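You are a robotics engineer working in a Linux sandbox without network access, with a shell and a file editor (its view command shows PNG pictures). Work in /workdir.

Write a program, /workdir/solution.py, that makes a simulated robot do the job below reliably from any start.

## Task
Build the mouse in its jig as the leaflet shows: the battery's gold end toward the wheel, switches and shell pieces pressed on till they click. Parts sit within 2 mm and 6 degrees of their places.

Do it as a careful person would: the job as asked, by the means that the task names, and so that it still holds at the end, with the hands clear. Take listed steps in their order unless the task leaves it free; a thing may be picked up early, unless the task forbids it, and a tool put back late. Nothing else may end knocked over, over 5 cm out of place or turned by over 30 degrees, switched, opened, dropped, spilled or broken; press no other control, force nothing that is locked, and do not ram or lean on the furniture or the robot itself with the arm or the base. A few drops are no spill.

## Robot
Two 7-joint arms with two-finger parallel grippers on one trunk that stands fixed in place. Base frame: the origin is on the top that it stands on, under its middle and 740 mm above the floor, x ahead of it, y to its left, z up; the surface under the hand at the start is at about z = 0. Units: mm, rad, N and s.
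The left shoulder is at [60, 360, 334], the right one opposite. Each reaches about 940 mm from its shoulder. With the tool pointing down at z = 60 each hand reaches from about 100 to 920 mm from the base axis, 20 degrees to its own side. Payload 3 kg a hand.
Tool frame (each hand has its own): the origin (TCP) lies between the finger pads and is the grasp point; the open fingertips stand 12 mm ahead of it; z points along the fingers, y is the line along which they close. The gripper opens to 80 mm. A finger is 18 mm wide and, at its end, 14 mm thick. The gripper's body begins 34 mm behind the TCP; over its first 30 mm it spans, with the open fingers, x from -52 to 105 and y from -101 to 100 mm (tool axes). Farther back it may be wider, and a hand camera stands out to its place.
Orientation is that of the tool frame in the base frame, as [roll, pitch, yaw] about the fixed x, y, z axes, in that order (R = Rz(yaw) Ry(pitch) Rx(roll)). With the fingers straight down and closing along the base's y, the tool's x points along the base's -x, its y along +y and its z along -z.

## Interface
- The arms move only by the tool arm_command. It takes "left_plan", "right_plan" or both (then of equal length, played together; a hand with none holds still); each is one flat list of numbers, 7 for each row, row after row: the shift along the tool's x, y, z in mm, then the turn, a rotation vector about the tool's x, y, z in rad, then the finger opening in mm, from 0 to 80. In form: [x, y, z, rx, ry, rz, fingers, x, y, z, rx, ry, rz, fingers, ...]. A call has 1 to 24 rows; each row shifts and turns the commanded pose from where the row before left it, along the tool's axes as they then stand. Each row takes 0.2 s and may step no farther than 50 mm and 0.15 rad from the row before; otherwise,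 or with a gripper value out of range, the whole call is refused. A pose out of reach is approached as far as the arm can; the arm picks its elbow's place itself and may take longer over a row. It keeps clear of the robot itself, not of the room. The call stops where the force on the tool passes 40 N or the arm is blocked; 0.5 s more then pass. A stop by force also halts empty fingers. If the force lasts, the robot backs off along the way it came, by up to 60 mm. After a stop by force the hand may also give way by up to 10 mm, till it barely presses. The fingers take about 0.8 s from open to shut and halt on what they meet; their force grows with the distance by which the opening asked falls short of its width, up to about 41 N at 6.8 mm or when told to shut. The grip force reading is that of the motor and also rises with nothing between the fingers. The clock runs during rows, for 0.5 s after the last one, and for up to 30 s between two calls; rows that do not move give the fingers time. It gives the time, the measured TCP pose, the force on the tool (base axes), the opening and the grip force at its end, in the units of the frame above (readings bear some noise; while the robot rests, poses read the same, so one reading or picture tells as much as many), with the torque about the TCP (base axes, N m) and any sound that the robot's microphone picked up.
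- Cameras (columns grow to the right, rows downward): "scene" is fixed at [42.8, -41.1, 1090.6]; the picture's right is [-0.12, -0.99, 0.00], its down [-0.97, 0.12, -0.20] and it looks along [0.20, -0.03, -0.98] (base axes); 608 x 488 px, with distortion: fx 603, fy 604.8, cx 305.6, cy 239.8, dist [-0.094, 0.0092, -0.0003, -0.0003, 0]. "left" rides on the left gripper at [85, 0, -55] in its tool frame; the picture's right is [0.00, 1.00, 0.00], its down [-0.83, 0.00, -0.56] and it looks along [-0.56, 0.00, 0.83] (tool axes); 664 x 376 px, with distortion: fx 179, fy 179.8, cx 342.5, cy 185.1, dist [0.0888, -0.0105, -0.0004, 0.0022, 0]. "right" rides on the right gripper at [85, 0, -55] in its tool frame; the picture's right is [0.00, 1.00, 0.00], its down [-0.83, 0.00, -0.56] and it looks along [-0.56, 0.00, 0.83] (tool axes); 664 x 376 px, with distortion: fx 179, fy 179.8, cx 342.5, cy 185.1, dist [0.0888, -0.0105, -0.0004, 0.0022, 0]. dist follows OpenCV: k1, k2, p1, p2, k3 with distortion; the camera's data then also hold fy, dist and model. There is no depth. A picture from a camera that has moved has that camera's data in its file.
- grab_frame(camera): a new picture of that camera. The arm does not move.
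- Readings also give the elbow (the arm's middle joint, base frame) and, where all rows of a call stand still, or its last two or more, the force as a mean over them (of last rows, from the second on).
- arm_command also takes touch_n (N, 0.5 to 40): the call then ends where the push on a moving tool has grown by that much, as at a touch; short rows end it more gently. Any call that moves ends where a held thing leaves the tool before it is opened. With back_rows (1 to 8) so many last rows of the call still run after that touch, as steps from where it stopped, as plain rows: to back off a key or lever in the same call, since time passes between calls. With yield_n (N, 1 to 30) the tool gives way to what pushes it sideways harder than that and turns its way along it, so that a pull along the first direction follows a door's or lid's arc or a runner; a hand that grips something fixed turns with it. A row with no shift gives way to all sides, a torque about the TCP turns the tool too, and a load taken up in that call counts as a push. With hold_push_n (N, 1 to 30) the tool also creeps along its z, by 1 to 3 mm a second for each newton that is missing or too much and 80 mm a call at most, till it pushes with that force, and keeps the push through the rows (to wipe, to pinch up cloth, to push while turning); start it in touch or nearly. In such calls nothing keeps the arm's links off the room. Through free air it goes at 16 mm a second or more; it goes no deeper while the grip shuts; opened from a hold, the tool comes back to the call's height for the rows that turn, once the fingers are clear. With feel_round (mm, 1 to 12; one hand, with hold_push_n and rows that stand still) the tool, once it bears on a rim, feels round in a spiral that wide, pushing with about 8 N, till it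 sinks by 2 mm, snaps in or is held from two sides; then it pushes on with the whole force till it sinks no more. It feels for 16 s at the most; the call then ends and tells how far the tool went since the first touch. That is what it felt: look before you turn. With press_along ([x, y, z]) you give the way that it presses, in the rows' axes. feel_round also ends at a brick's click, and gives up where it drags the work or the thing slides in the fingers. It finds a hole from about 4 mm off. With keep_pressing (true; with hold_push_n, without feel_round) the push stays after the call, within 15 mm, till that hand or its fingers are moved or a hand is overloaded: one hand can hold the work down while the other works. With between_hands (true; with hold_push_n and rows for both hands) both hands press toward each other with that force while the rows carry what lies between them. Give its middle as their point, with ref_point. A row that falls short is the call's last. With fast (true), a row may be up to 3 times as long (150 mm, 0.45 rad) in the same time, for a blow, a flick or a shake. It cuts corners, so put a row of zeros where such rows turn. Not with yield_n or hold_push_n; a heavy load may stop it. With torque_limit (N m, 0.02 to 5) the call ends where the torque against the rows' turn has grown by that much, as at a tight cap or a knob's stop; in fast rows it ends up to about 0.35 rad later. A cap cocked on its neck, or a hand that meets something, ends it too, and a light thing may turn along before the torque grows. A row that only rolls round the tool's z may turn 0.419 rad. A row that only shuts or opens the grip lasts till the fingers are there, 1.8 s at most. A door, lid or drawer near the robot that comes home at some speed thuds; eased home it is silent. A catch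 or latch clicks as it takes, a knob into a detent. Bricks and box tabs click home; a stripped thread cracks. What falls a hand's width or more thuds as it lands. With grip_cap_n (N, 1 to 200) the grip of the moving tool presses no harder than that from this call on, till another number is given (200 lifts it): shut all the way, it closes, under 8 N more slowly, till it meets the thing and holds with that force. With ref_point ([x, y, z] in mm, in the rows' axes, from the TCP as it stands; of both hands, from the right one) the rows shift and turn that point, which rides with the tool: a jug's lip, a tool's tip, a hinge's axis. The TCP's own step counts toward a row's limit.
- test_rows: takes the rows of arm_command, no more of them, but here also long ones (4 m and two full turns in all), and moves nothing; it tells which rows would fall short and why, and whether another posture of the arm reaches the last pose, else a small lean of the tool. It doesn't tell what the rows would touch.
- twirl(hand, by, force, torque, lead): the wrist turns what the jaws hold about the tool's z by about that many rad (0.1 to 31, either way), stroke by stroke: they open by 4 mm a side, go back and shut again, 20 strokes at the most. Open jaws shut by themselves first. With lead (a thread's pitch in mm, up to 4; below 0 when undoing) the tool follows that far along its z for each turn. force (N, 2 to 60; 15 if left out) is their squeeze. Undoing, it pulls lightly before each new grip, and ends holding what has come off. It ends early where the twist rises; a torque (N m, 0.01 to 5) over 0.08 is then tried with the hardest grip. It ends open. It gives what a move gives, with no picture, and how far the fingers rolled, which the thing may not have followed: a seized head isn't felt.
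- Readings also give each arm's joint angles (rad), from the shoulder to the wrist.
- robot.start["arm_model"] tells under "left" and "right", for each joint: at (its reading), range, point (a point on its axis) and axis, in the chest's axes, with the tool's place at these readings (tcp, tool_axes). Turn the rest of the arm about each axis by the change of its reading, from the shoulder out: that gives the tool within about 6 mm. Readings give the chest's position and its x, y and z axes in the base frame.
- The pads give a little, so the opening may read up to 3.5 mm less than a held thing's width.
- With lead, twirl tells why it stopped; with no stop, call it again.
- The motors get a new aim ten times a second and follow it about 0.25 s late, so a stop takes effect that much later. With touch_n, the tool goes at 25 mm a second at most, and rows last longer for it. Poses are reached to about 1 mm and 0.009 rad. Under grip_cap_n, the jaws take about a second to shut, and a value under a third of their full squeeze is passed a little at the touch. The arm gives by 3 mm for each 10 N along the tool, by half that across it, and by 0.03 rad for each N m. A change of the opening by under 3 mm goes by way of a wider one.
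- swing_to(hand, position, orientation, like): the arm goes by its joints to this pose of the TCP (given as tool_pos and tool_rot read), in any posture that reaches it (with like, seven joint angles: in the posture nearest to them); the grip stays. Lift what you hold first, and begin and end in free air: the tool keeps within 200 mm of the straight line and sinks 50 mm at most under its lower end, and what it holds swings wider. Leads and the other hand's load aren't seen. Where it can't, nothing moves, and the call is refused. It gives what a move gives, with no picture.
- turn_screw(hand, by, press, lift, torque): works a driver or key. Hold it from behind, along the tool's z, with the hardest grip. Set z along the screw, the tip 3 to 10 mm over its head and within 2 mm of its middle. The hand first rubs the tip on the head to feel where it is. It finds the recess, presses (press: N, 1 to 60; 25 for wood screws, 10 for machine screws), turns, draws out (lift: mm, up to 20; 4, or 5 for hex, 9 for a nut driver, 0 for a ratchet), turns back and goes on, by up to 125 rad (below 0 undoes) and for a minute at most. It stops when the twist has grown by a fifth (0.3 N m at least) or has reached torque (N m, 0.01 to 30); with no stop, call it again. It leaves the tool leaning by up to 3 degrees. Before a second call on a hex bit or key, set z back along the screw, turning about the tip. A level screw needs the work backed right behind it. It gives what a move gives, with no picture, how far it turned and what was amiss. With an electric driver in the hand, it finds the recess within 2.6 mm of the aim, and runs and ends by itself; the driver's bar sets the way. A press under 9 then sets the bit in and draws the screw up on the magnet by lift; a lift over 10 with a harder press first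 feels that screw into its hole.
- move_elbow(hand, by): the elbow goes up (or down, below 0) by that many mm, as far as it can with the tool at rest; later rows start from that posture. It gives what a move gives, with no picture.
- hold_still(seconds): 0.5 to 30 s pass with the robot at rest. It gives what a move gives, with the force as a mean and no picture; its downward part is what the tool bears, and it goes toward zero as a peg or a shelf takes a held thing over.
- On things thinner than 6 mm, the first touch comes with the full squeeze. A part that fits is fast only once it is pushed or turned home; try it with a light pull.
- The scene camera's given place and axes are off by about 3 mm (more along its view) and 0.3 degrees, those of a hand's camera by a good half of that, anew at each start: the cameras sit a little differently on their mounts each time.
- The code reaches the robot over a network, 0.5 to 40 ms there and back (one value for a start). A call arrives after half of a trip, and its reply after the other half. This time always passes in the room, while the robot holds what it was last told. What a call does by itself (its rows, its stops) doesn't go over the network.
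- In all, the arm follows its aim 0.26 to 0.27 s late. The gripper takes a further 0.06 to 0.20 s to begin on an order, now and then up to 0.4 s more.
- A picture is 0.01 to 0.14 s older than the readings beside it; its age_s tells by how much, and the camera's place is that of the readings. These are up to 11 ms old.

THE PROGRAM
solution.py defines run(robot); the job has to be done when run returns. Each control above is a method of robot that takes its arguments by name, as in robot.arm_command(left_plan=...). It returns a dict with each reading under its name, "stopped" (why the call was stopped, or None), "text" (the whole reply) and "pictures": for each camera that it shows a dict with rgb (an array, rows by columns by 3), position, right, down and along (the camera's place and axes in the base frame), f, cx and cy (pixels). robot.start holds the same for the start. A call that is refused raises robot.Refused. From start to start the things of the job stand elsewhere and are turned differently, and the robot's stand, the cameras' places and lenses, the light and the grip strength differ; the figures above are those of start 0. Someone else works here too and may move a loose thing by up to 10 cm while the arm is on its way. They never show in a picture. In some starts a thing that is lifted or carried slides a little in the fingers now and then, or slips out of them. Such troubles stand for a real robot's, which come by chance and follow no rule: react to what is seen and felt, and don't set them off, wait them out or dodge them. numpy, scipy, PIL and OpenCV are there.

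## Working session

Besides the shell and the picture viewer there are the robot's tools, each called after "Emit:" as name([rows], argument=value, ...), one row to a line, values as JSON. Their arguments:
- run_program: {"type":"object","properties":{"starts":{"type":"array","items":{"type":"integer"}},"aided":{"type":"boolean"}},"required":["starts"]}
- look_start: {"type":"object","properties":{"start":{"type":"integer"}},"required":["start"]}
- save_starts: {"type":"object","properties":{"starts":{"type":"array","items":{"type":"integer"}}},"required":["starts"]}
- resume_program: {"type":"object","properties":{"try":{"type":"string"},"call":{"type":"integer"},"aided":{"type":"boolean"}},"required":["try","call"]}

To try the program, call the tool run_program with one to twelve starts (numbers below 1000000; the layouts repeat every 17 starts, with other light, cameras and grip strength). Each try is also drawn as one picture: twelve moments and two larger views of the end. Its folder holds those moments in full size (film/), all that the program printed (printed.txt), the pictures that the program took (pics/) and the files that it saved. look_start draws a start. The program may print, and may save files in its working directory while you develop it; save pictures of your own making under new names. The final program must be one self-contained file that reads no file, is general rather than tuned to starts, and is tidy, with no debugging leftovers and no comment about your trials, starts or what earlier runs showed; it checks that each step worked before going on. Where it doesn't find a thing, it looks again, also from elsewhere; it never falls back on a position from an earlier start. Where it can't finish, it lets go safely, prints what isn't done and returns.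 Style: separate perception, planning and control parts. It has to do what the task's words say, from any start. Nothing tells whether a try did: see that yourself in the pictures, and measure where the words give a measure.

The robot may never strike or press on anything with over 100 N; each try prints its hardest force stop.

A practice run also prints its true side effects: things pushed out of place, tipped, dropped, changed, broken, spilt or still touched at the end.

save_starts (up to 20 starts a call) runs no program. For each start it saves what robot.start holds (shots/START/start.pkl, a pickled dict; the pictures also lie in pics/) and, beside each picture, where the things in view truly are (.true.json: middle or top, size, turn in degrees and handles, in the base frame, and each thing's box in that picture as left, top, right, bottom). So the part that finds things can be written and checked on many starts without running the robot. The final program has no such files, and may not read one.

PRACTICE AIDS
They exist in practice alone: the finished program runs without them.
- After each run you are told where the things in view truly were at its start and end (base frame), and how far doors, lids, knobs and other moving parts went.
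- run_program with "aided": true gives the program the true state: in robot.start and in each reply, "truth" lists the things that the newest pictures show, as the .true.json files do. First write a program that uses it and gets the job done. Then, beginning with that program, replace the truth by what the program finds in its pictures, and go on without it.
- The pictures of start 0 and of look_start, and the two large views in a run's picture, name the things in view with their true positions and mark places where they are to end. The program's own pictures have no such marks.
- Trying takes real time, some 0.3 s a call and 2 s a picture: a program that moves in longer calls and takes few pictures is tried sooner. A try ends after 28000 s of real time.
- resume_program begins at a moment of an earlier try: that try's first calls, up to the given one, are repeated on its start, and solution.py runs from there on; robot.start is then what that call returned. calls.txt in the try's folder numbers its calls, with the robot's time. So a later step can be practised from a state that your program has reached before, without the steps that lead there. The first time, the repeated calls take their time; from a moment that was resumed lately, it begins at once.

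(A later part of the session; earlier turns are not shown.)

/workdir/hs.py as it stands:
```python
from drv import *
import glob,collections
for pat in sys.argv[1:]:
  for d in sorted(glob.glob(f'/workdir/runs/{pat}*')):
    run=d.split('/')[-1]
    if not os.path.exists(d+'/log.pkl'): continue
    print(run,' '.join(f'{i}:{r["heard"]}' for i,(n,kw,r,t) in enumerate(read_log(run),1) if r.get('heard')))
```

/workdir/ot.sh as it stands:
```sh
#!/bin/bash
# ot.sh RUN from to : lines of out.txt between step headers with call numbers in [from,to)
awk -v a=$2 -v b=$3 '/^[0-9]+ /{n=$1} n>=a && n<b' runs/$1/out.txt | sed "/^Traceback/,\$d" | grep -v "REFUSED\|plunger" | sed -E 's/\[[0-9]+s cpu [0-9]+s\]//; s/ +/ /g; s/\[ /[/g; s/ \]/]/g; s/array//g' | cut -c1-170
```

```bash
cd /workdir && cat src/44_plan.py
```

```text
CARRY_HEIGHT = 110.0
RELEASE = 4.0
SQUEEZE = 1.5
STAND_OFF = 80.0
PASSING_COST = 2.0
DEAD_END = 12.0
STROKE = 45.0


@dataclass(eq=False)
class Approach:
    """How an arm comes to a tool pose: it swings to the start of `path`, then goes straight along it."""
    arm: object
    postures: np.ndarray
    path: list
    cost: float
    width: float = 0.0
    opening: float = 0.0
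    grasp: np.ndarray = None
    lift: np.ndarray = None
    makeshift: bool = False
    number: int = 0

    @property
    def retreat(self):
        return unit(self.path[-2][:3, 3] - self.path[-1][:3, 3])


def backed(tool, distance):
    return shifted(tool, -distance * tool[:3, 2])


def raised(tool, height=CARRY_HEIGHT):
    return shifted(tool, Z * max(height - tool[2, 3], 0))


def retreats(tools):
    """Directions in which hands may leave these poses: straight back, then more toward the work board."""
    return -tools[:, :3, 2], unit(X - tools[:, :3, 2])


def way_to_grasp(tool, retreat):
    """Comes down from the middle of the table, where there is most room."""
    near = shifted(tool, 35 * retreat)
    return [shifted(raised(near), X * np.clip(300 - tool[0, 3], -20, 70)), near, tool]


def levelled(tools):
    """The tool poses, each tipped by a few degrees about the fingertips so that these come evenly near the ground."""
    across, along = (np.arctan2(tools[:, 2, i], -tools[:, 2, 2]) for i in (1, 0))
    twists = np.outer(np.clip(across, -0.15, 0.15), X) - np.outer(along * (np.abs(along) < 0.14), Y)
    return tools @ np.array([turned_about(np.eye(4), twist, 0.8 * TIP * Z) for twist in twists]).reshape(-1, 4, 4)


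def squared(kind, held, width):
    """A part's pose in the tool frame once the pads have turned it flat against themselves."""
    spans = np.array([(held @ twin)[:3, :3] @ hold.span for twin in kind.symmetries for hold in kind.holds])
    span = unit(spans[np.linalg.norm(np.abs(spans) - width * Y, axis=1).argmin()])
    return turned_about(held, np.cross(span * np.sign(span[1]), Y), 0.8 * TIP * Z) if abs(span[1]) > 0.98 else held


def way_to_seat(tool):
    return [raised(tool), shifted(tool, 30 * Z), tool]


def flat_presses(skin, foot, axes):
    """Tool poses in which the ends of the shut fingers lie on a part, each with a cost."""
    for spin, shift in itertools.product(spins(Z, 4), lattice(1.3, 15, 15, 0)):
        tool = pose(axes @ spin[:3, :3] @ DOWN, foot + shift)
        local = apply(inverse(tool), skin)
        under, near = (np.flatnonzero((np.abs(local[:, :2]) < size).all(1)) for size in ((7.5, 12.5), (10, 15)))
        if len(under):
            depth = local[under, 2].min()
            first = skin[under[local[under, 2] < depth + 0.4]]
            on_slope = local[near, 2].min() < depth - 0.3
            cost = 0.3 * np.linalg.norm((first.mean(0) - foot)[:2]) + 0.03 * np.linalg.norm(shift) + 1.5 * on_slope
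            yield tool @ pose(None, Z * (depth - TIP)), cost


def corner_presses(skin, foot):
    """Tool poses in which one corner of the shut fingers stands on a part, each with a cost."""
    spot = skin[(skin[:, 2] - 20 * np.maximum(np.linalg.norm((skin - foot)[:, :2], axis=1), 1)).argmax()]
    for spin, side in itertools.product(spins(Z, 12), (-1, 1)):
        rotation = spin[:3, :3] @ turn((0.35, 0.35 * side, 0)) @ DOWN
        corners = FINGER_MARKS @ rotation.T
        yield pose(rotation, spot - corners[corners[:, 2].argmin()]), 3.5


def leaning(tools):
    return 2.5 * (1 + tools[..., 2, 2])


def cheapest(options):
    best = min(options, key=lambda option: option.cost, default=None)
    return best if best and np.isfinite(best.cost) else None


def least(costs, count):
    order = np.argsort(costs)[:count]
    return order[np.isfinite(costs[order])]


def camera_tools(target, distance, directions, prices):
    """Tool poses whose camera sees the target from the given directions, and their costs."""
    cameras = np.array([pose(tool_axes(-d, np.cross(d, Z)), target + distance * d) for d in directions])
    aims = np.array([pose(turn(X * up) @ turn(Y * aside))
                     for up, aside in ((-0.3, 0), (-0.3, 0.55), (-0.3, -0.55), (0.05, 0), (-0.5, 0))])
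    tools = cameras[:, None, None] @ np.array(spins(Z, 12))[:, None] @ aims @ inverse(CAMERA_MOUNT)
    return tools.reshape(-1, 4, 4), (np.repeat(prices, 12)[:, None] + (0, 0.1, 0.1, 0.15, 0.3)).ravel()


class Hole:
    """Where a seat may lie round its expected place, given where the part has failed to go in."""

    def __init__(self, axes, doubt):
        self.places = lattice(0.1, *doubt, 0) @ axes.T
        self.belief = (1 + np.square(self.places).sum(1) / 0.5) ** -2.5
        self.overlap = np.exp(-np.square(self.places[:, None] - self.places).sum(-1) / 0.2)

    def likeliest(self):
        return self.places[(self.overlap @ self.belief).argmax()]

    def missed(self, place):
        self.belief *= 1 - 0.9 * np.exp(-np.square(self.places - place)[:, :2].sum(1) / 0.15)


class Rake:
    """The ways in which the lower finger of a wide-open hand can push a part toward more room."""

    SPREAD = 70.0

    def __init__(self, find, bench):
        self.centre, self.skin = find.centre, apply(find.pose, thinned(find.kind.shape.skin, 2))
        ways = np.array(spins(Z, 72))[:, :3, 0]
        swept = self.skin + ways[:, None, None] * np.arange(0, STROKE + 1, 3)[:, None, None]
        gaps = np.minimum(skins_of(bench.things([find])).query(swept)[0] - 3, bench.ground_gap(swept)).min(2)
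        ends = self.centre + np.r_[ways, [0 * X]] * STROKE
        room = np.minimum(bench.room.distance(ends + 80 * Z), 130)
        room += np.minimum(skins_of(bench.scenery([find])).query(ends)[0], 30)
        gains = np.where((gaps > gaps[:, :1] - 1).all(1), room[:-1] - room[-1], 0)
        self.ways, self.prices = ways[gains > 8], 30 / gains[gains > 8]

    def tips(self, tools):
        sides = -np.sign(tools[:, 2, 1:2]) * tools[:, :3, 1]
        return tools[:, :3, 3] + TIP * tools[:, :3, 2] + (self.SPREAD / 2 + 10) * sides

    def way_of(self, tools):
        return ((self.centre - self.tips(tools)) @ self.ways.T).argmax(1)

    def options_at(self, tools):
        """Shifts the tool poses so that the finger stands close behind the part; it should meet it low and squarely."""
        way, tips, heights = self.way_of(tools), self.tips(tools), self.skin[:, 2]
        ways, across = self.ways[way], np.cross(self.ways[way], Z)
        behind = ((self.centre - self.skin) @ self.ways.T).max(0)[way, None] + 13
        starts = self.centre - behind * ways + across * np.clip(((tips - self.centre) * across).sum(1), -6, 6)[:, None]
        starts[:, 2] = np.maximum(tips[:, 2], heights.min() + np.abs(tools[:, 2, :2]) @ (9, 7) + 1.2)
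        along = np.einsum("ni,nij->nj", ways, tools[:, :3, :2])
        faces = np.einsum("nij,nj->ni", tools[:, :3, :2], np.trunc(along / np.abs(along).max(1)[:, None]))
        costs = 4 * (starts[:, 2] + 8 * faces[:, 2] - heights.min()) / np.ptp(heights)
        costs += 5 * np.square(unit(faces * (1, 1, 0)) - ways).sum(1)
        options = Grasps(shifted(tools, starts - tips), np.full(len(tools), self.SPREAD), costs + self.prices[way])
        return options[costs < 2.8]


class Planner:
    """Chooses grasps, passes between the hands, and places to look from."""

    def __init__(self, bench, arms):
        self.bench, self.arms = bench, arms
        self.random = np.random.default_rng(1)
        self.seat_grasps = functools.cache(self.seat_grasps)

    @staticmethod
    def approaches(arm, paths, costs, others=None):
        if not len(paths):
            return []
        postures, strains = arm.reach.postures([path[::-1] for path in paths], others, arm.joints)
        return [Approach(arm, track[::-1], path, cost + strain)
                for track, path, cost, strain in zip(postures, paths, costs, strains)]

    def hand_clearance(self, tools):
        """How far the hand stays from the room and from a safe height over all loose parts."""
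        balls = apply_each(tools, HAND_BALLS[:, :3])
        return (np.minimum(self.bench.room.distance(balls), balls[..., 2] - LOOSE_TOP) - HAND_BALLS[:, 3]).min(1)

    def seat_grasps(self, step):
        """For each arm, the grasps with which it can set the part in its place."""
        grasps, twins = grasps_of(step.kind), np.array(step.kind.symmetries)
        tools = (self.bench.entry(step, step.drop) @ twins[:, None] @ grasps.poses).reshape(-1, 4, 4)
        number = np.tile(np.arange(len(grasps.costs)), len(twins))
        alike = self.bench.known(step.kind)
        costs = self.bench.crowding(tools, grasps.widths[number] + RELEASE, alike)
        free = np.isfinite(costs)
        costs[free] += self.bench.crowding(tools[free], grasps.widths[number[free]] - SQUEEZE, alike, -step.margin)
        costs += grasps.costs[number] + leaning(tools)
        chosen, result = least(costs, 160 if step.kind in STEMMED else 90), {}
        for arm in self.arms:
            best = np.full(len(grasps.costs), np.inf)
            options = self.approaches(arm, [way_to_seat(tool) for tool in tools[chosen]], costs[chosen])
            np.minimum.at(best, number[chosen], [option.cost for option in options])
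            result[arm] = Grasps(grasps.poses, grasps.widths, best)
        return result

    def pick_options(self, grasps, without):
        """Of the grasps on a loose part (tool poses here), those with room: their numbers, openings and costs."""
        narrow = self.bench.crowding(grasps.poses, grasps.widths + RELEASE, without) + 0.4
        free = np.flatnonzero(np.isfinite(narrow))
        grasps, narrow = grasps[free], narrow[free]
        wide = self.bench.crowding(grasps.poses, grasps.widths + 2 * RELEASE, without)
        costs = np.minimum(wide, narrow) + grasps.costs + 0.6 * leaning(grasps.poses)
        return free, grasps.widths + RELEASE * (1 + (wide < narrow)), costs

    def picks(self, arm, find, grasps, openings, costs):
        """The best of the options that the arm can come to, as a list of one or none."""
        costs = costs + arm.reach.awkwardness(grasps.poses)
        number, costs = np.tile(np.arange(len(costs)), 2), np.r_[costs, costs + 2]
        ways = np.concatenate(retreats(grasps.poses))
        tools, order, best = grasps.poses[number], least(costs, 1400), []
        skin = apply(find.pose, find.kind.shape.skin)
        for chosen in np.split(order, range(40, len(order), 40)):
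            if best and best[0].cost < costs[chosen[0]] + 0.8:
                break
            for distance in (5, 11, 20, 32):
                hands = shifted(tools[chosen], distance * ways[chosen]), openings[number[chosen]]
                chosen = chosen[np.isfinite(self.bench.crowding(*hands, [find]))
                                & (gaps_to_points(*hands, skin, True) > 0)]
            found = self.approaches(arm, list(map(way_to_grasp, tools[chosen], ways[chosen])), costs[chosen])
            for approach, i in sorted(zip(found, number[chosen]), key=lambda pair: pair[0].cost):
                if approach.cost < (best[0].cost if best else np.inf) and self.bench.way_is_clear(*approach.path[::-1]):
                    lift = shifted(tools[i], 18 * Z)
                    if not self.bench.way_is_clear(tools[i], lift, approach.path[0]):
                        lift = approach.path[1]
                    best = [replace(approach, number=i, width=grasps.widths[i], opening=openings[i], lift=lift)]
        return best

    def pick(self, find, step):
        """The best way to pick a part up to be seated: at once, by the other hand, or after being laid flat."""
        grasps, twins, seats = grasps_of(find.kind), np.array(find.kind.symmetries), self.seat_grasps(step)
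        tools = (find.pose @ twins[:, None] @ grasps.poses).reshape(-1, 4, 4)
        downward = np.flatnonzero(tools[:, 2, 2] < -0.5)
        number = downward % len(grasps.costs)
        options = Grasps(levelled(tools[downward]), grasps.widths[number], grasps.costs[number])
        free, openings, costs = self.pick_options(options, [find])
        options, number = options[free], number[free]
        found = [pick for arm in self.arms
                 for pick in self.picks(arm, find, options, openings, costs + seats[arm].costs[number])]
        if not found or cheapest(found).cost > 5:
            for arm in self.arms:
                onward = DEAD_END * (1.7 + 0.7 * grasps.poses[:, :3, 2] @ find.kind.shape.rests[0])
                order = least(costs + arm.reach.awkwardness(options.poses), len(costs))
                for i in list(dict.fromkeys(number[order]))[:260]:
                    onward[i] = self.takings(arm, grasps.poses[i], grasps.widths[i], step).costs.min(initial=onward[i])
                found += self.picks(arm, find, options, openings, costs + PASSING_COST + onward[number])
        return cheapest(found)

    def leaning_tools(self, place, count):
        """Tool poses at one place that point more or less down."""
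        tools = np.tile(pose(None, place), (count, 1, 1))
        angles = self.random.uniform((-np.pi, -0.8, -0.45), (np.pi, 0.8, 0.45), (count, 3))
        tools[:, :3, :3] = Rotation.from_euler("ZYX", angles).as_matrix() @ DOWN
        return tools

    def fittest(self, options, slack):
        """The tool poses that have most room and cost least, no two of one attitude."""
        tools = options.poses
        costs = options.costs + self.bench.crowding(tools, options.widths + RELEASE, slack=slack)
        costs += np.min([arm.reach.awkwardness(tools) for arm in self.arms], 0) + self.random.uniform(0, 2, len(tools))
        tools = tools[least(costs, 3000)]
        tools = tools[np.sort(np.unique(np.round(tools[:, :3, :3] / 0.12), axis=0, return_index=True)[1])]
        clear = (tool for tool in tools if self.bench.room.distance(apply(tool, BODY_SKIN)).min() > 4 - 2 * slack)
        return np.array(list(itertools.islice(clear, 300)))

    def varied(self, tools):
        """The tool poses, each turned about the fingertips and shifted a little."""
        moves = np.tile(np.eye(4), (len(tools), 1, 1))
        moves[:, :3, :3] = turn(self.random.normal(0, 0.07, (len(tools), 3)))
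        return tools @ shifted(moves, self.random.normal(TIP * (Z - moves[:, :3, 2]), 1.2))

    def bred(self, options_at, tools):
        """Varies the fittest of the options at these tool poses over some generations, asking for ever more room."""
        options = options_at(tools)
        for slack in (5, 2.5, 1.2, 0.5):
            parents = self.fittest(options, slack)
            if len(parents):
                options = options_at(np.r_[parents, self.varied(self.random.choice(parents, 3000))])
        return options

    def makeshift_pick(self, find):
        """Any way to get hold of a part that lies awkwardly, good enough to carry it to a free spot."""
        skin = apply(find.pose, find.kind.shape.skin)
        tools = self.leaning_tools((*find.centre[:2], skin[:, 2].max() + 8), 12000)
        tools = tools[self.bench.ground_gap(apply_each(tools, BODY_MARKS)).min(1) > -0.5 * find.kind.shape.radius]
        if not len(tools):
            return None
        tools = self.random.choice(tools, 40000)
        spots = self.random.uniform((-8, 0, 5), (8, 0, 11), (len(tools), 3))
        tools[:, :3, 3] = self.random.choice(skin, len(tools)) - np.einsum("nij,nj->ni", tools[:, :3, :3], spots)
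        tools = tools[apply_each(tools, FINGER_MARKS)[..., 2].min(1) > skin[:, 2].min() - 1]
        options = self.bred(functools.partial(makeshift_grasps, find), tools)
        free, openings, costs = self.pick_options(options, [])
        options = options[free]
        costs += self.bench.crowding(options.poses, np.maximum(options.widths - 2 * RELEASE, 0), [find])
        best = cheapest([pick for arm in self.arms for pick in self.picks(arm, find, options, openings, costs)])
        return best and replace(best, makeshift=True)

    def raking(self, find):
        """How to set a finger behind a part that cannot be grasped, and the stroke that pushes it toward more room."""
        rake = Rake(find, self.bench)
        if not len(rake.ways):
            return None
        tools = self.leaning_tools(find.centre * (1, 1, 0), 30000)
        starts = self.random.normal(find.centre * (1, 1, 0) - 25 * self.random.choice(rake.ways, len(tools)), (4, 4, 0))
        options = self.bred(rake.options_at, shifted(tools, starts - rake.tips(tools)))
        free, openings, costs = self.pick_options(options, [])
        options = options[free]
        strokes = STROKE * rake.ways[rake.way_of(options.poses)]
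        for share in (0.3, 0.6, 1.0):
            costs += 0.3 * self.bench.crowding(shifted(options.poses, share * strokes), openings, [find])
        best = cheapest([pick for arm in self.arms for pick in self.picks(arm, find, options, openings, costs)])
        return best and (best, strokes[best.number])

    def takings(self, giver, grasp, width, step):
        """The grasps with which the other hand can take a held part over and then seat it."""
        seats, twins = self.seat_grasps(step)[giver.other], np.array(step.kind.symmetries)
        seats = seats[least(seats.costs, max(8, 130 // len(twins)))]
        poses = (twins[:, None] @ seats.poses).reshape(-1, 4, 4)
        return beside(grasp, width, Grasps(poses, np.tile(seats.widths, len(twins)), np.tile(seats.costs, len(twins))))

    def relays(self, giver, grasp, width, step):
        """The grasps with which the other hand can take a held part over and hand it back ready to be seated."""
        relays = beside(grasp, width, grasps_of(step.kind))
        relays = relays[least(relays.costs, 80)]
        relays.costs += [self.takings(giver.other, *hold, step).costs.min(initial=np.inf)
                         for hold in zip(relays.poses, relays.widths)]
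        return relays

    def seating(self, arm, step):
        """How the arm brings a part that it holds to where it may be let go."""
        tools = self.bench.entry(step, step.drop) @ np.array(step.kind.symmetries) @ inverse(arm.held.pose)
        costs = self.bench.crowding(tools, arm.width, slack=1.2 - step.margin) + leaning(tools)
        costs += self.bench.crowding(tools, arm.width + RELEASE + 1, slack=1.2)
        chosen = least(costs, 12)
        return cheapest(self.approaches(arm, [way_to_seat(tool) for tool in tools[chosen]], costs[chosen]))

    def pressing(self, step):
        """How to bring a shut hand's tips onto a part, right over its foot: flat, or else with one corner."""
        goal, part = self.bench.goal(step), self.bench.fitted.get(step)
        skin, foot = apply(goal, step.kind.shape.skin), apply(goal, step.foot)
        tools, costs = map(np.array, zip(*flat_presses(skin, foot, goal[:3, :3]), *corner_presses(skin, foot)))
        costs += self.bench.crowding(tools, 0, [part], slack=0.3 if part else 0.7)
        chosen = least(costs, 20)
        ways, found = [way_to_seat(tool) for tool in tools[chosen]], []
        for arm in self.arms:
            found += self.approaches(arm, ways, costs[chosen] + 0.001 * np.linalg.norm(foot - arm.pose[:3, 3]))
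        return cheapest(found)

    def laying_with(self, arm, up, spot):
        """How to bring a held part down on a spot with one of its directions pointing up."""
        kind = arm.held.kind
        parts = np.array([lying(kind, up, heading, spot) for heading in np.arange(24) * np.pi / 12])
        twins = (parts[:, None] @ np.array(kind.symmetries)).reshape(-1, 4, 4)
        tools = pose(None, Z) @ twins @ inverse(arm.held.pose)
        drops = np.maximum(-self.bench.finger_height(tools, arm.width + RELEASE), 0)
        tools[:, 2, 3] += drops
        costs = self.bench.crowding(tools, arm.width + RELEASE, slack=0.7) + 0.5 * leaning(tools) + drops
        chosen = least(costs, 30)
        return cheapest(self.approaches(arm, [way_to_seat(tool) for tool in tools[chosen]], costs[chosen]))

    def laying(self, arm, step=None):
        """How to lay a held part on a free spot: as it hangs, or on or tipped toward a side that suits the step."""
        kind, spot, found = arm.held.kind, self.bench.free_spot(), []
        hanging, upright = (arm.pose @ arm.held.pose)[2, :3], -arm.held.pose[2, :3]
        rests = kind.rests + kind.shape.rests[:4] + [Z] * (kind not in STEMMED)
        for rest in distinct_ups(kind, rests) if step else []:
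            pick = self.pick(Find(kind, lying(kind, rest, 0, spot)), step)
            onward = pick.cost if pick else 2 * DEAD_END
            rest = max(np.array(kind.symmetries)[:, :3, :3] @ rest, key=upright.dot)
            angle = np.arccos(np.clip(upright @ rest, -1, 1))
            for lean in np.unique(np.minimum(angle, (0.2, 0.4, 0.6, 0.8, np.pi))):
                lay = self.laying_with(arm, turn(lean * unit(np.cross(upright, rest))) @ upright, spot)
                if lay:
                    lay.cost += 2 * onward + 15 * (angle - lean) + self.random.uniform(0, 3)
                    found.append(lay)
        return cheapest(found) or self.laying_with(arm, hanging, spot) or self.laying_with(arm, upright, spot)

    def rendezvous(self, holder, guest_tool):
        """Approaches that bring the holder's hand, and the other hand to a pose in its tool frame, together."""
        own = np.tile(np.eye(4), (4000, 1, 1))
        own[:, :3, :3] = Rotation.random(len(own), self.random).as_matrix()
        places = self.random.uniform((70, 20, 75), (130, 140, 160), (len(own), 3))
        places[::2, 0] *= -1
        own[:, :3, 3] = apply(self.bench.jig, places)
        tools, costs = {holder: own, holder.other: own @ guest_tool}, 0.006 * places[:, 2]
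        for arm, tool in tools.items():
            room = np.minimum(self.hand_clearance(tool), self.hand_clearance(tool @ pose(None, -STAND_OFF * Z)))
            easy = unit((0.25, -np.sign(arm.kin.shoulder[1]), -1))
            costs += np.where(room > 15, 1 - tool[:, :3, 2] @ easy, np.inf)
        chosen = least(costs, 40)
        pairs = zip(*(self.approaches(arm, [[backed(t, STAND_OFF), backed(t, 40), t] for t in tool[chosen]],
                                      costs[chosen] / 4)
                      for arm, tool in tools.items()))
        for hold, visit in sorted(pairs, key=lambda pair: pair[0].cost + pair[1].cost):
            if hold.cost + visit.cost < 4 and all(
                    a.arm.reach.clearance(a.postures, b.arm.kin.balls(b.postures[-1])[0], hand=False).min() > 0
                    for a, b in ((hold, visit), (visit, hold))):
                return hold, visit
        return None

    def meeting(self, giver, step):
        """Where the hands meet to pass a part on: the giver's approach and the taker's, or None."""
        hold = giver, inverse(giver.held.pose), giver.width, step
        takings = self.takings(*hold)
        if step.kind in SHELLS and np.isinf(takings.costs).all():
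            takings = self.relays(*hold)
        for i in least(takings.costs, 6):
            pair = self.rendezvous(giver, giver.held.pose @ takings.poses[i])
            if pair:
                take = pair[1]
                take.width, take.grasp = takings.widths[i], takings.poses[i]
                take.opening = take.width + 1.5 * RELEASE
                return pair
        return None

    def inspection(self, holder, cameras):
        """How to show a held part to the other hand from a side that the given cameras (tool frame) do not see it from.

        Gives the holder's approach and the viewer's, or None.
        """
        held, shape = holder.held, holder.held.kind.shape
        marks = apply(held.pose, thinned(shape.skin, shape.radius / 3))
        rays = marks[:, None, None] + ASPECTS[:, None] * np.geomspace(2, 100, 14)[:, None]
        hidden = np.any([box_distance(rays, *box) < 0 for box in hand_boxes(holder.width + 1)], axis=(0, 3)).mean(0)
        breadth = np.abs(ASPECTS @ held.pose[:3, :3] @ shape.normals.T) @ shape.areas
        repeated = sum(ramp(np.abs(ASPECTS @ unit(camera - held.centre)), 0.4, 1) for camera in cameras)
        prices = 3 * hidden + 3 * repeated - 2 * breadth / breadth.max()
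        tools, costs = camera_tools(held.centre, 78 + shape.radius, ASPECTS, prices)
        chosen = least(costs + np.square(tools[:, 2, 2] + 0.2), 600)
        gaps = gaps_between_hands(tools[chosen], holder.width, holder.other.width)
        for i in chosen[np.minimum(*gaps) > 18][:40:5]:
            pair = self.rendezvous(holder, tools[i])
            if pair:
                return pair
        return None

    def viewpoint(self, target, distance, price):
        """How to bring a camera to look at the target; `price` gives a cost for each direction from the target."""
        directions = ASPECTS[ASPECTS[:, 2] > 0.25]
        shells = [camera_tools(target, distance + more, directions, price(directions) + more / 70)
                  for more in (0, 35, 80)]
        tools, costs = map(np.concatenate, zip(*shells))
        costs = np.where(self.hand_clearance(tools) > 14, costs + 0.2 * leaning(tools), np.inf)
        gaps = self.bench.room.distance(apply_each(tools, HAND_BALLS[:, :3])) - HAND_BALLS[:, 3]
        costs += np.exp(-gaps.min(1) / 25)
        found = []
        for arm in self.arms:
            own = costs + 0.1 * np.linalg.norm(turn_vector(tools[:, :3, :3] @ arm.pose[:3, :3].T), axis=1)
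            own += 0.001 * np.linalg.norm(target - arm.pose[:3, 3])
            chosen = least(own, 2500)
            for batch in (chosen[:16], chosen[16:200:4], chosen[200:900:10], chosen[900::20]):
                if len(batch) and not (found and cheapest(found).cost < own[batch[0]] + 0.5):
                    options = self.approaches(arm, [[tool] for tool in tools[batch]], own[batch])
                    found += [option for option in options if np.isfinite(option.cost)]
        return cheapest(found)
```

```bash
cd /workdir && grep -n "DROP\|^!!" runs/044_start152/out.txt | cut -c1-150; ./ot.sh 044_start152 700 2000 | head -80
```

```text
40:  DROP 177 circuit board [333.8  14.4 110.5]
41:!! 178 it slipped out of the fingers 
103:  DROP 326 battery [ 419.3 -146.6  110.1]
165:  DROP 523 nose strip [410.  -75.8  96.2]
166:!! 524 it slipped out of the fingers 
199:  DROP 682 left button [332.5  38.2 110. ]
200:!! 683 it slid in the fingers 
1156 [1880s cpu 388s 713M]
```

```bash
cd /workdir && sed -n 192,260p runs/044_start152/out.txt | cut -c1-170; python hs.py 044_start152
```

```text
  grasp right [ 0.04 -0.63  0.33] [-0.  -0.1  0.1] width 9.0 of 10.0 [0.1 0.7 0.6] 0
  held 3 [-0.18  0.17  0.12] [ 0.8  2.3 -0.2] 95 0.83 9.0
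  held 2 [-0.23  0.15  0.28] [0.  0.2 0.3] 85 0.69 9.0
  REFUSED 660 swing_to left [414.36 -49.54 157.89]
  grasp left [-0.16  0.24 -0.09] [-0.1  0.  -0.2] width 54.3 of 56.0 [-1.4  0.  -0.3] 0
  REFUSED 666 swing_to left [437.8  -74.88 161.25]
  held 3 [-0.32  0.11  0.12] [ 0.2 -0.5  0. ] 112 0.82 54.1
  DROP 682 left button [332.5  38.2 110. ]
!! 683 it slid in the fingers 
683 left button  [1220s cpu 223s 500M]
  board 685 [-0.15  0.31 -0.  ] [ 0.  0. -0.] 1.27
  held 3 [-1.64 -0.14 -4.25] [  0.2 -22.    0.2] 1 0.01 0.5
  laid 703 [ 360. -155.   27.] [-0.05 -0.25 -4.26] [ 0.1  0.2 -0.1] [ 0.12 -0.05  0.99]
  !! the left arm finds no free way [[ 1.76 -0.02  0.6   2.81 -0.61  1.18  1.19]]
  examined 799 [471.  -7.  16.] 10 2 False None
  examined 810 [ 35. -51.   4.] 8 2 False None
  examined 825 [451.  32.  16.] 33 2 False None
  in mouse 843 [-19.  31.  24.] 0.66 0.08
  in mouse 843 [-18.  32.  28.] 0.56 -0.12
  in mouse 843 [-19.  32.  25.] 0.67 0.18
  in mouse 843 [-17.  32.  29.] 0.47 -0.11
  in mouse 843 [-22.   6.  19.] 0.06 -0.47
  in mouse 843 [-20.   4.  29.] -0.01 -0.34
  in mouse 843 [-12.  32.   8.] 0.23 -0.09
  in mouse 843 [-14.  37.  29.] 0.09 -0.36
  in mouse 843 [ 15. -28.  18.] -0.22 -0.6
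  in mouse 843 [ 12. -27.  47.] -0.34 -0.29
  in mouse 843 [ 15. -29.  18.] -0.29 -0.28
  in mouse 843 [ 12. -40.  40.] -0.23 -0.34
  examined 856 [432.   4.  29.] 1766 2 False ('palm cover', array([440.5,  -0.9,  27.5]), 1.11)
  examined 869 [504.  84.  25.] 422 3 True ('right button', array([516. ,  86.1,  16.9]), 0.57)
  examined 869 [504.  84.  25.] 21 3 False None
  examined 937 [437.  29.  16.] 12 2 False None
  examined 971 [192. -45.   4.] 42 3 True None
  !! the right arm finds no free way [[ 1.75  0.    0.59  2.85 -0.48  0.79 -0.  ]]
  !! the right arm finds no free way [[-1.96 -0.33 -0.62  2.97  0.31  1.24 -1.06]]
  examined 1113 [451.  33.  16.] 42 3 True None
  examined 1122 [ 379. -373.   16.] 9 2 False None
  examined 1128 [ 46. -43.   4.] 12 2 False None
  examined 1134 [ 362. -389.    4.] 22 2 False None
Stopped at the left button: it was not found. Not fitted: left button, right button, palm cover.
1156 [1880s cpu 388s 713M]
044_start152 236:snap 278:snap 471:snap 623:snap
```

```bash
cd /workdir && grep -n "DROP\|^!!\|^[0-9]" runs/044_start154/out.txt | cut -c1-150; python hs.py 044_start154
```

```text
24:140 lens  [310s cpu 57s 352M]
33:166 circuit board  [349s cpu 62s 352M]
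42:190 switch  [394s cpu 66s 352M]
57:214 switch  [427s cpu 70s 353M]
72:237 wheel  [460s cpu 74s 353M]
83:267 battery  [501s cpu 80s 353M]
95:292 weight  [543s cpu 86s 353M]
108:322 weight  [599s cpu 97s 378M]
122:353 speed key  [664s cpu 107s 378M]
140:423 nose strip  [781s cpu 116s 378M]
143:  DROP 433 nose strip [ 231.3 -177.9  110.5]
144:!! 434 it slipped out of the fingers 
145:434 nose strip  [792s cpu 117s 378M]
163:511 left button  [895s cpu 127s 378M]
170:!! 563 it slid in the fingers 
171:563 left button  [963s cpu 132s 378M]
173:!! 573 it slipped out of the fingers 
174:573 left button  [977s cpu 134s 378M]
179:!! 591 it slipped out of the fingers 
180:592 left button  [995s cpu 137s 378M]
185:!! 610 it slipped out of the fingers 
186:611 left button  [1012s cpu 141s 378M]
191:!! 639 it slipped out of the fingers 
192:639 left button  [1042s cpu 145s 378M]
202:!! 701 it slipped out of the fingers 
203:701 left button  [1112s cpu 152s 378M]
208:  DROP 725 left button [ 402.4 -102.1  132.9]
209:!! 726 it slipped out of the fingers 
210:726 left button  [1137s cpu 158s 378M]
215:!! 746 it slipped out of the fingers 
216:747 left button  [1158s cpu 162s 378M]
222:!! 765 the right arm stopped on its way: stopped in row 2 (right hand): the force on the tool passed its limit at 40 N (the readings are from afte
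223:766 left button  [1182s cpu 167s 378M]
229:788 [1211s cpu 172s 378M]
044_start154 206:snap 230:snap 416:snap 434:thud 504:snap 573:thud 639:thud 701:thud
```

```bash
cd /workdir && cat lg.py; python lg.py 044_start152 680 706 | cut -c1-220
```

```text
from drv import *
import glob
run=glob.glob(f'/workdir/runs/{sys.argv[1]}*')[0].split('/')[-1]; a,b=int(sys.argv[2]),int(sys.argv[3])
L=read_log(run); n0=len(open(f'runs/{run}/calls.txt').readlines())-len(L)
for i,(n,kw,r,t) in enumerate(L,n0+1):
    if a<=i<=b and n!='grab_frame':
        h=kw.get('hand') or ('left' if 'left_plan' in kw else 'right'); R=Rotation.from_euler('xyz',r[h+'_tool_rot']).as_matrix()
        f=lambda v,d=1:'('+' '.join(f'{x:.{d}f}' for x in v)+')'
        print(i,n[:3],h[0],'%.0fs'%r['time'],f(r[h+'_tool_pos']),'z'+f(R[:,2],2),'y'+f(R[:,1],2),'F'+f(r[h+'_contact_force'],0),'w',r[h+'_grip_width'],f(r[h+'_joint angles']) if len(sys.argv)>4 else '',(r['stopped'] or '')[20:70],r.get('heard') or '')
680 swi r 1148s (379.7 -470.3 470.4) z(0.00 -0.00 -1.00) y(-0.00 1.00 -0.00) F(0 -1 0) w 13.5   
681 swi l 1150s (381.3 -15.2 140.3) z(-0.29 -0.58 -0.76) y(0.83 0.24 -0.51) F(-1 0 0) w 54.1   
682 swi l 1151s (332.5 38.2 110.0) z(-0.00 -0.24 -0.97) y(0.93 -0.36 0.09) F(0 -1 -1) w 54.1   
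683 arm l 1154s (332.7 38.0 109.8) z(-0.00 -0.23 -0.97) y(0.93 -0.36 0.08) F(-1 0 -1) w 0.5   
684 swi l 1157s (307.4 -51.0 84.4) z(-0.08 0.29 -0.95) y(1.00 0.00 -0.09) F(-0 -0 -0) w 0.5   
687 swi l 1162s (407.6 -67.2 168.6) z(-0.38 -0.54 -0.75) y(0.79 -0.61 0.04) F(-0 -0 0) w 0.5   
688 swi r 1165s (393.4 -212.1 184.4) z(-0.26 0.93 -0.27) y(0.52 -0.11 -0.85) F(-0 0 0) w 13.5   
689 arm r 1166s (374.5 -140.0 163.5) z(-0.26 0.93 -0.27) y(0.52 -0.10 -0.85) F(0 -0 -0) w 13.5   
691 arm r 1167s (394.3 -212.3 184.9) z(-0.26 0.93 -0.27) y(0.52 -0.11 -0.85) F(-0 -1 -1) w 13.5   
692 swi r 1170s (379.7 -469.8 469.9) z(0.00 -0.00 -1.00) y(-0.00 1.00 -0.00) F(-0 -1 -0) w 13.5   
693 swi l 1172s (378.9 -91.5 160.6) z(-0.41 -0.59 -0.69) y(0.66 -0.72 0.22) F(0 -0 0) w 0.5   
694 swi l 1173s (434.3 -105.3 143.4) z(-0.46 -0.86 -0.24) y(0.67 -0.51 0.54) F(1 0 -0) w 0.5   
695 swi r 1177s (418.7 -229.2 223.9) z(-0.41 0.90 -0.16) y(-0.90 -0.42 -0.07) F(-1 -0 0) w 13.5   
696 arm r 1178s (386.7 -155.8 211.7) z(-0.41 0.90 -0.16) y(-0.90 -0.42 -0.07) F(-0 -1 -0) w 13.5   
698 arm r 1179s (417.9 -230.5 224.2) z(-0.41 0.90 -0.16) y(-0.90 -0.42 -0.07) F(-0 -0 -0) w 13.5   
699 swi r 1184s (379.9 -469.8 470.2) z(0.00 -0.01 -1.00) y(-0.00 1.00 -0.01) F(-1 -0 -1) w 13.5   
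700 swi l 1185s (446.3 -85.1 149.3) z(-0.46 -0.61 -0.65) y(0.32 -0.79 0.52) F(0 -1 0) w 0.5   
701 swi l 1187s (367.8 -160.7 109.7) z(-0.00 0.00 -1.00) y(-0.60 -0.80 0.00) F(0 0 1) w 0.5   
702 arm l 1188s (369.0 -160.6 42.2) z(-0.00 0.00 -1.00) y(-0.60 -0.80 0.00) F(-0 0 0) w 0.5   
703 arm l 1194s (367.6 -160.9 24.5) z(-0.00 0.00 -1.00) y(-0.60 -0.80 0.00) F(0 -1 1) w 0.5  eft hand): the force on the tool changed by as muc 
704 arm l 1195s (367.6 -160.9 24.5) z(-0.00 0.00 -1.00) y(-0.60 -0.80 0.00) F(1 1 -0) w 5.3   
705 arm l 1197s (367.6 -160.2 110.0) z(-0.00 0.00 -1.00) y(-0.60 -0.80 0.00) F(-1 0 0) w 5.3   
706 swi l 1198s (313.9 -126.2 71.7) z(0.01 -0.01 -1.00) y(-0.54 -0.84 0.00) F(-1 -0 -0) w 5.3   
```

```bash
cd /workdir && sed -n 163,232p runs/044_start154/out.txt | cut -c1-170; python lg.py 044_start154 558 592 | cut -c1-220
```

```text
511 left button  [895s cpu 127s 378M]
  again 0.89 0.22 cost 4.2
  grasp left [ 0.31  0.28 -0.47] [ 0.   0.  -0.1] width 9.0 of 10.0 [ 0.4 -0.1  0.7] 0
  held 3 [ 0.6  -0.03  0.95] [-2.6 -0.3  1.1] 93 0.91 9.0
  held 2 [-1.35  0.09  0.75] [ 0.7 -7.4 -0.7] 86 0.73 9.0
  grasp right [-0.5  -0.09 -0.21] [0.1 0.1 0.1] width 54.7 of 56.0 [-0.9 -0.3 -0.1] 0
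  held 3 [ 0.45 -0.02  1.78] [ 2.1  6.  -0.2] 150 0.95 54.7
!! 563 it slid in the fingers 
563 left button  [963s cpu 132s 378M]
  board 565 [-0.31  0.13 -0.  ] [ 0.  -0.  -0.2] 1.53
!! 573 it slipped out of the fingers 
573 left button  [977s cpu 134s 378M]
  board 575 [-0.2   0.17 -0.  ] [-0. -0. -0.] 1.52
  examined 582 [362. -31.  25.] 1183 2 False ('left button', array([364.3, -28. ,  22.1]), 1.08)
  again 1.09 0.22 cost 3.7
  grasp right [0.37 0.27 1.28] [ 0.2  0.1 -0. ] width 52.9 of 56.0 [-0.4 -0.1  3.9] 0.8
!! 591 it slipped out of the fingers 
592 left button  [995s cpu 137s 378M]
  board 594 [-0.13  0.34 -0.  ] [ 0.  -0.  -0.1] 1.57
  examined 601 [361. -27.  25.] 1238 2 False ('left button', array([362.8, -25.1,  22.1]), 1.04)
  again 1.09 0.37 cost 3.3
  grasp right [0.24 0.08 1.11] [0.1 0.  0.1] width 52.8 of 56.0 [-0.5 -0.5  3.5] 1.1
!! 610 it slipped out of the fingers 
611 left button  [1012s cpu 141s 378M]
  board 613 [-0.12  0.1  -0.  ] [-0.  -0.  -0.1] 1.57
  examined 620 [360. -25.  25.] 957 2 False ('left button', array([361.5, -21.7,  22.1]), 1.03)
  again 1.04 0.46 cost 5.2
  grasp right [-0.61  0.44  0.2 ] [ 0.2 -0.2  0.1] width 52.9 of 55.1 [ 0.6  0.4 -0.2] 1.2
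!! 639 it slipped out of the fingers 
639 left button  [1042s cpu 145s 378M]
  board 642 [-0.39  0.2  -0.  ] [-0.  -0.  -0.1] 1.55
  examined 649 [378.  96.  25.] 945 2 False ('left button', array([380.1,  96.6,  20. ]), 0.81)
  again 1.11 0.33 cost 4.3
  grasp left [0.43 0.45 0.19] [ 0.2 -0.1  0.1] width 8.9 of 10.0 [ 0.2  0.  -0.5] 0
  held 3 [ 0.18 -0.12  0.67] [ 0.8  2.1 -0.2] 95 0.77 8.9
  held 2 [ 0.19  0.1  -0.46] [-0.3  0.5  0.2] 124 0.87 8.9
  REFUSED 681 swing_to right [402.91 -86.5  174.48]
  grasp right [ 0.49 -0.2  -0.28] [-0.  -0.   0.2] width 54.4 of 56.0 [ 1.3  0.1 -0.1] 0
  held 3 [ 0.15 -0.25 -0.19] [0.  1.2 0.4] 148 0.99 54.3
!! 701 it slipped out of the fingers 
701 left button  [1112s cpu 152s 378M]
  board 703 [-0.23  0.39 -0.  ] [ 0.  -0.  -0.1] 1.52
  examined 713 [246. -32.  25.] 800 2 False ('left button', array([232.4, -26.1,  19.9]), 0.83)
  again 0.76 0.2 cost 4.8
  grasp left [0.37 0.37 0.72] [ 0.2 -0.2 -0. ] width 9.0 of 10.0 [0.1 0.5 0.6] 0
  DROP 725 left button [ 402.4 -102.1  132.9]
!! 726 it slipped out of the fingers 
726 left button  [1137s cpu 158s 378M]
  board 728 [-0.15  0.33 -0.  ] [-0.  -0.  -0.1] 1.68
  examined 735 [ 404. -171.   25.] 1006 2 False ('left button', array([ 409. , -172.8,   21.9]), 1.12)
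  again 1.05 0.19 cost 3.5
  grasp right [-0.15  0.08  1.39] [-0.1 -0.1 -0. ] width 52.9 of 56.0 [-1.2  1.4  3.4] 1.2
!! 746 it slipped out of the fingers 
747 left button  [1158s cpu 162s 378M]
  board 749 [-0.19  0.25 -0.  ] [-0. -0. -0.] 1.59
  examined 756 [ 410. -164.   25.] 1404 2 False ('left button', array([ 409. , -169.7,   21.9]), 1.05)
  examined 756 [ 410. -164.   25.] 528 2 False ('right button', array([ 435.7, -115.4,   20.6]), 0.87)
  again 1.03 0.19 cost 3.7
  grasp right [ 0.39 -0.45  1.21] [0.1 0.1 0.1] width 52.9 of 56.0 [-1.1 -0.2  2.2] 1.2
!! 765 the right arm stopped on its way: stopped in row 2 (right hand): the force on the tool passed its limit at 40 N (the readings are from after the stop); the command
766 left button  [1182s cpu 167s 378M]
  board 769 [-0.14  0.07 -0.  ] [-0.  -0.  -0.1] 1.6
  examined 776 [ 411. -161.   25.] 1029 2 False ('left button', array([ 414.5, -161.9,   22.5]), 1.13)
  again 0.86 0.23 cost 3.6
  grasp left [ 0.07  0.74 -0.14] [0.2 0.  0.1] width 53.5 of 56.0 [ 0.1 -0.1 -0.8] 0
Stopped at the left button: it slipped out of the fingers. Not fitted: left button, right button, palm cover.
788 [1211s cpu 172s 378M]
558 arm l 874s (386.3 -40.5 206.9) z(-0.20 -0.52 -0.83) y(-0.08 -0.83 0.55) F(-0 -0 -0) w 13.9   
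560 arm l 875s (402.4 1.6 272.9) z(-0.19 -0.52 -0.83) y(-0.08 -0.83 0.55) F(-0 0 -0) w 13.9   
561 swi l 880s (380.0 470.2 469.7) z(0.00 -0.00 -1.00) y(-0.00 1.00 -0.00) F(0 0 -2) w 13.9   
562 swi r 882s (390.4 -68.2 132.1) z(-0.31 -0.06 -0.95) y(-0.48 0.87 0.10) F(-0 0 -0) w 54.7   
563 swi r 884s (330.9 39.9 110.2) z(0.00 -0.13 -0.99) y(-0.93 0.36 -0.05) F(0 0 -0) w 53.9   
564 swi r 885s (337.9 71.7 81.4) z(-0.23 -0.26 -0.94) y(-0.86 0.50 0.07) F(0 -1 -0) w 53.9   
567 swi r 890s (370.5 -103.1 138.5) z(-0.12 0.84 -0.52) y(0.77 -0.25 -0.58) F(-0 1 1) w 53.9   
568 swi l 894s (342.5 1.4 239.6) z(-0.02 -0.88 -0.47) y(0.74 -0.33 0.58) F(1 -0 0) w 13.9   
569 arm l 896s (340.7 -69.7 200.6) z(-0.02 -0.88 -0.47) y(0.74 -0.33 0.58) F(-0 0 0) w 13.9   
571 arm l 896s (342.8 1.1 239.3) z(-0.02 -0.88 -0.47) y(0.75 -0.33 0.58) F(-1 0 -1) w 13.9   
572 swi l 902s (380.0 470.1 470.1) z(0.00 0.00 -1.00) y(-0.00 1.00 0.00) F(-1 0 1) w 13.9   
573 swi r 903s (396.4 -70.4 148.5) z(-0.16 0.79 -0.59) y(0.99 0.16 -0.05) F(-0 -0 0) w 27.8  : the held thing left the tool; the commanded pose thud
574 swi r 905s (362.4 -18.2 79.1) z(-0.34 0.15 -0.93) y(0.49 0.87 -0.04) F(0 0 -0) w 0.2   
576 swi r 908s (441.5 -68.4 122.6) z(-0.18 -0.04 -0.98) y(0.22 0.97 -0.08) F(-1 -0 0) w 0.2   
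578 swi r 909s (416.7 -22.0 69.1) z(-0.03 -0.00 -1.00) y(-0.18 0.98 0.00) F(0 1 -1) w 0.2   
580 swi r 913s (355.2 -7.9 109.6) z(-0.21 -0.08 -0.97) y(-0.85 -0.48 0.22) F(1 -0 0) w 0.2   
581 swi r 916s (332.4 -46.2 88.1) z(-0.34 -0.17 -0.93) y(0.47 -0.88 -0.00) F(-1 0 -0) w 0.2   
583 swi r 919s (349.6 -36.6 110.4) z(-0.23 0.31 -0.92) y(-0.81 -0.58 0.01) F(0 0 -1) w 0.2   
584 arm r 920s (369.2 -37.6 59.5) z(-0.23 0.31 -0.92) y(-0.81 -0.59 0.01) F(-1 0 0) w 63.8   
586 arm r 922s (365.2 -31.1 41.1) z(-0.23 0.31 -0.92) y(-0.81 -0.59 0.01) F(0 -1 -0) w 63.8   
587 swi r 922s (365.3 -29.1 38.8) z(-0.23 0.31 -0.92) y(-0.81 -0.59 0.01) F(0 0 -2) w 63.8   
588 swi r 923s (361.5 -26.0 28.2) z(-0.23 0.31 -0.92) y(-0.81 -0.59 0.01) F(1 -0 0) w 63.8   
589 arm r 924s (361.5 -25.9 28.4) z(-0.23 0.31 -0.92) y(-0.81 -0.59 0.01) F(1 -0 -0) w 63.8   
590 arm r 926s (362.0 -25.5 28.8) z(-0.23 0.31 -0.92) y(-0.81 -0.59 0.01) F(-0 -0 4) w 52.9   
591 arm r 927s (360.7 -27.6 54.9) z(-0.23 0.32 -0.92) y(-0.81 -0.58 -0.00) F(0 -0 -1) w 23.3  ght hand): the held thing left the tool; the comma 
592 arm r 928s (360.2 -28.1 109.3) z(-0.24 0.32 -0.92) y(-0.81 -0.59 0.01) F(-0 0 1) w 0.1   
```

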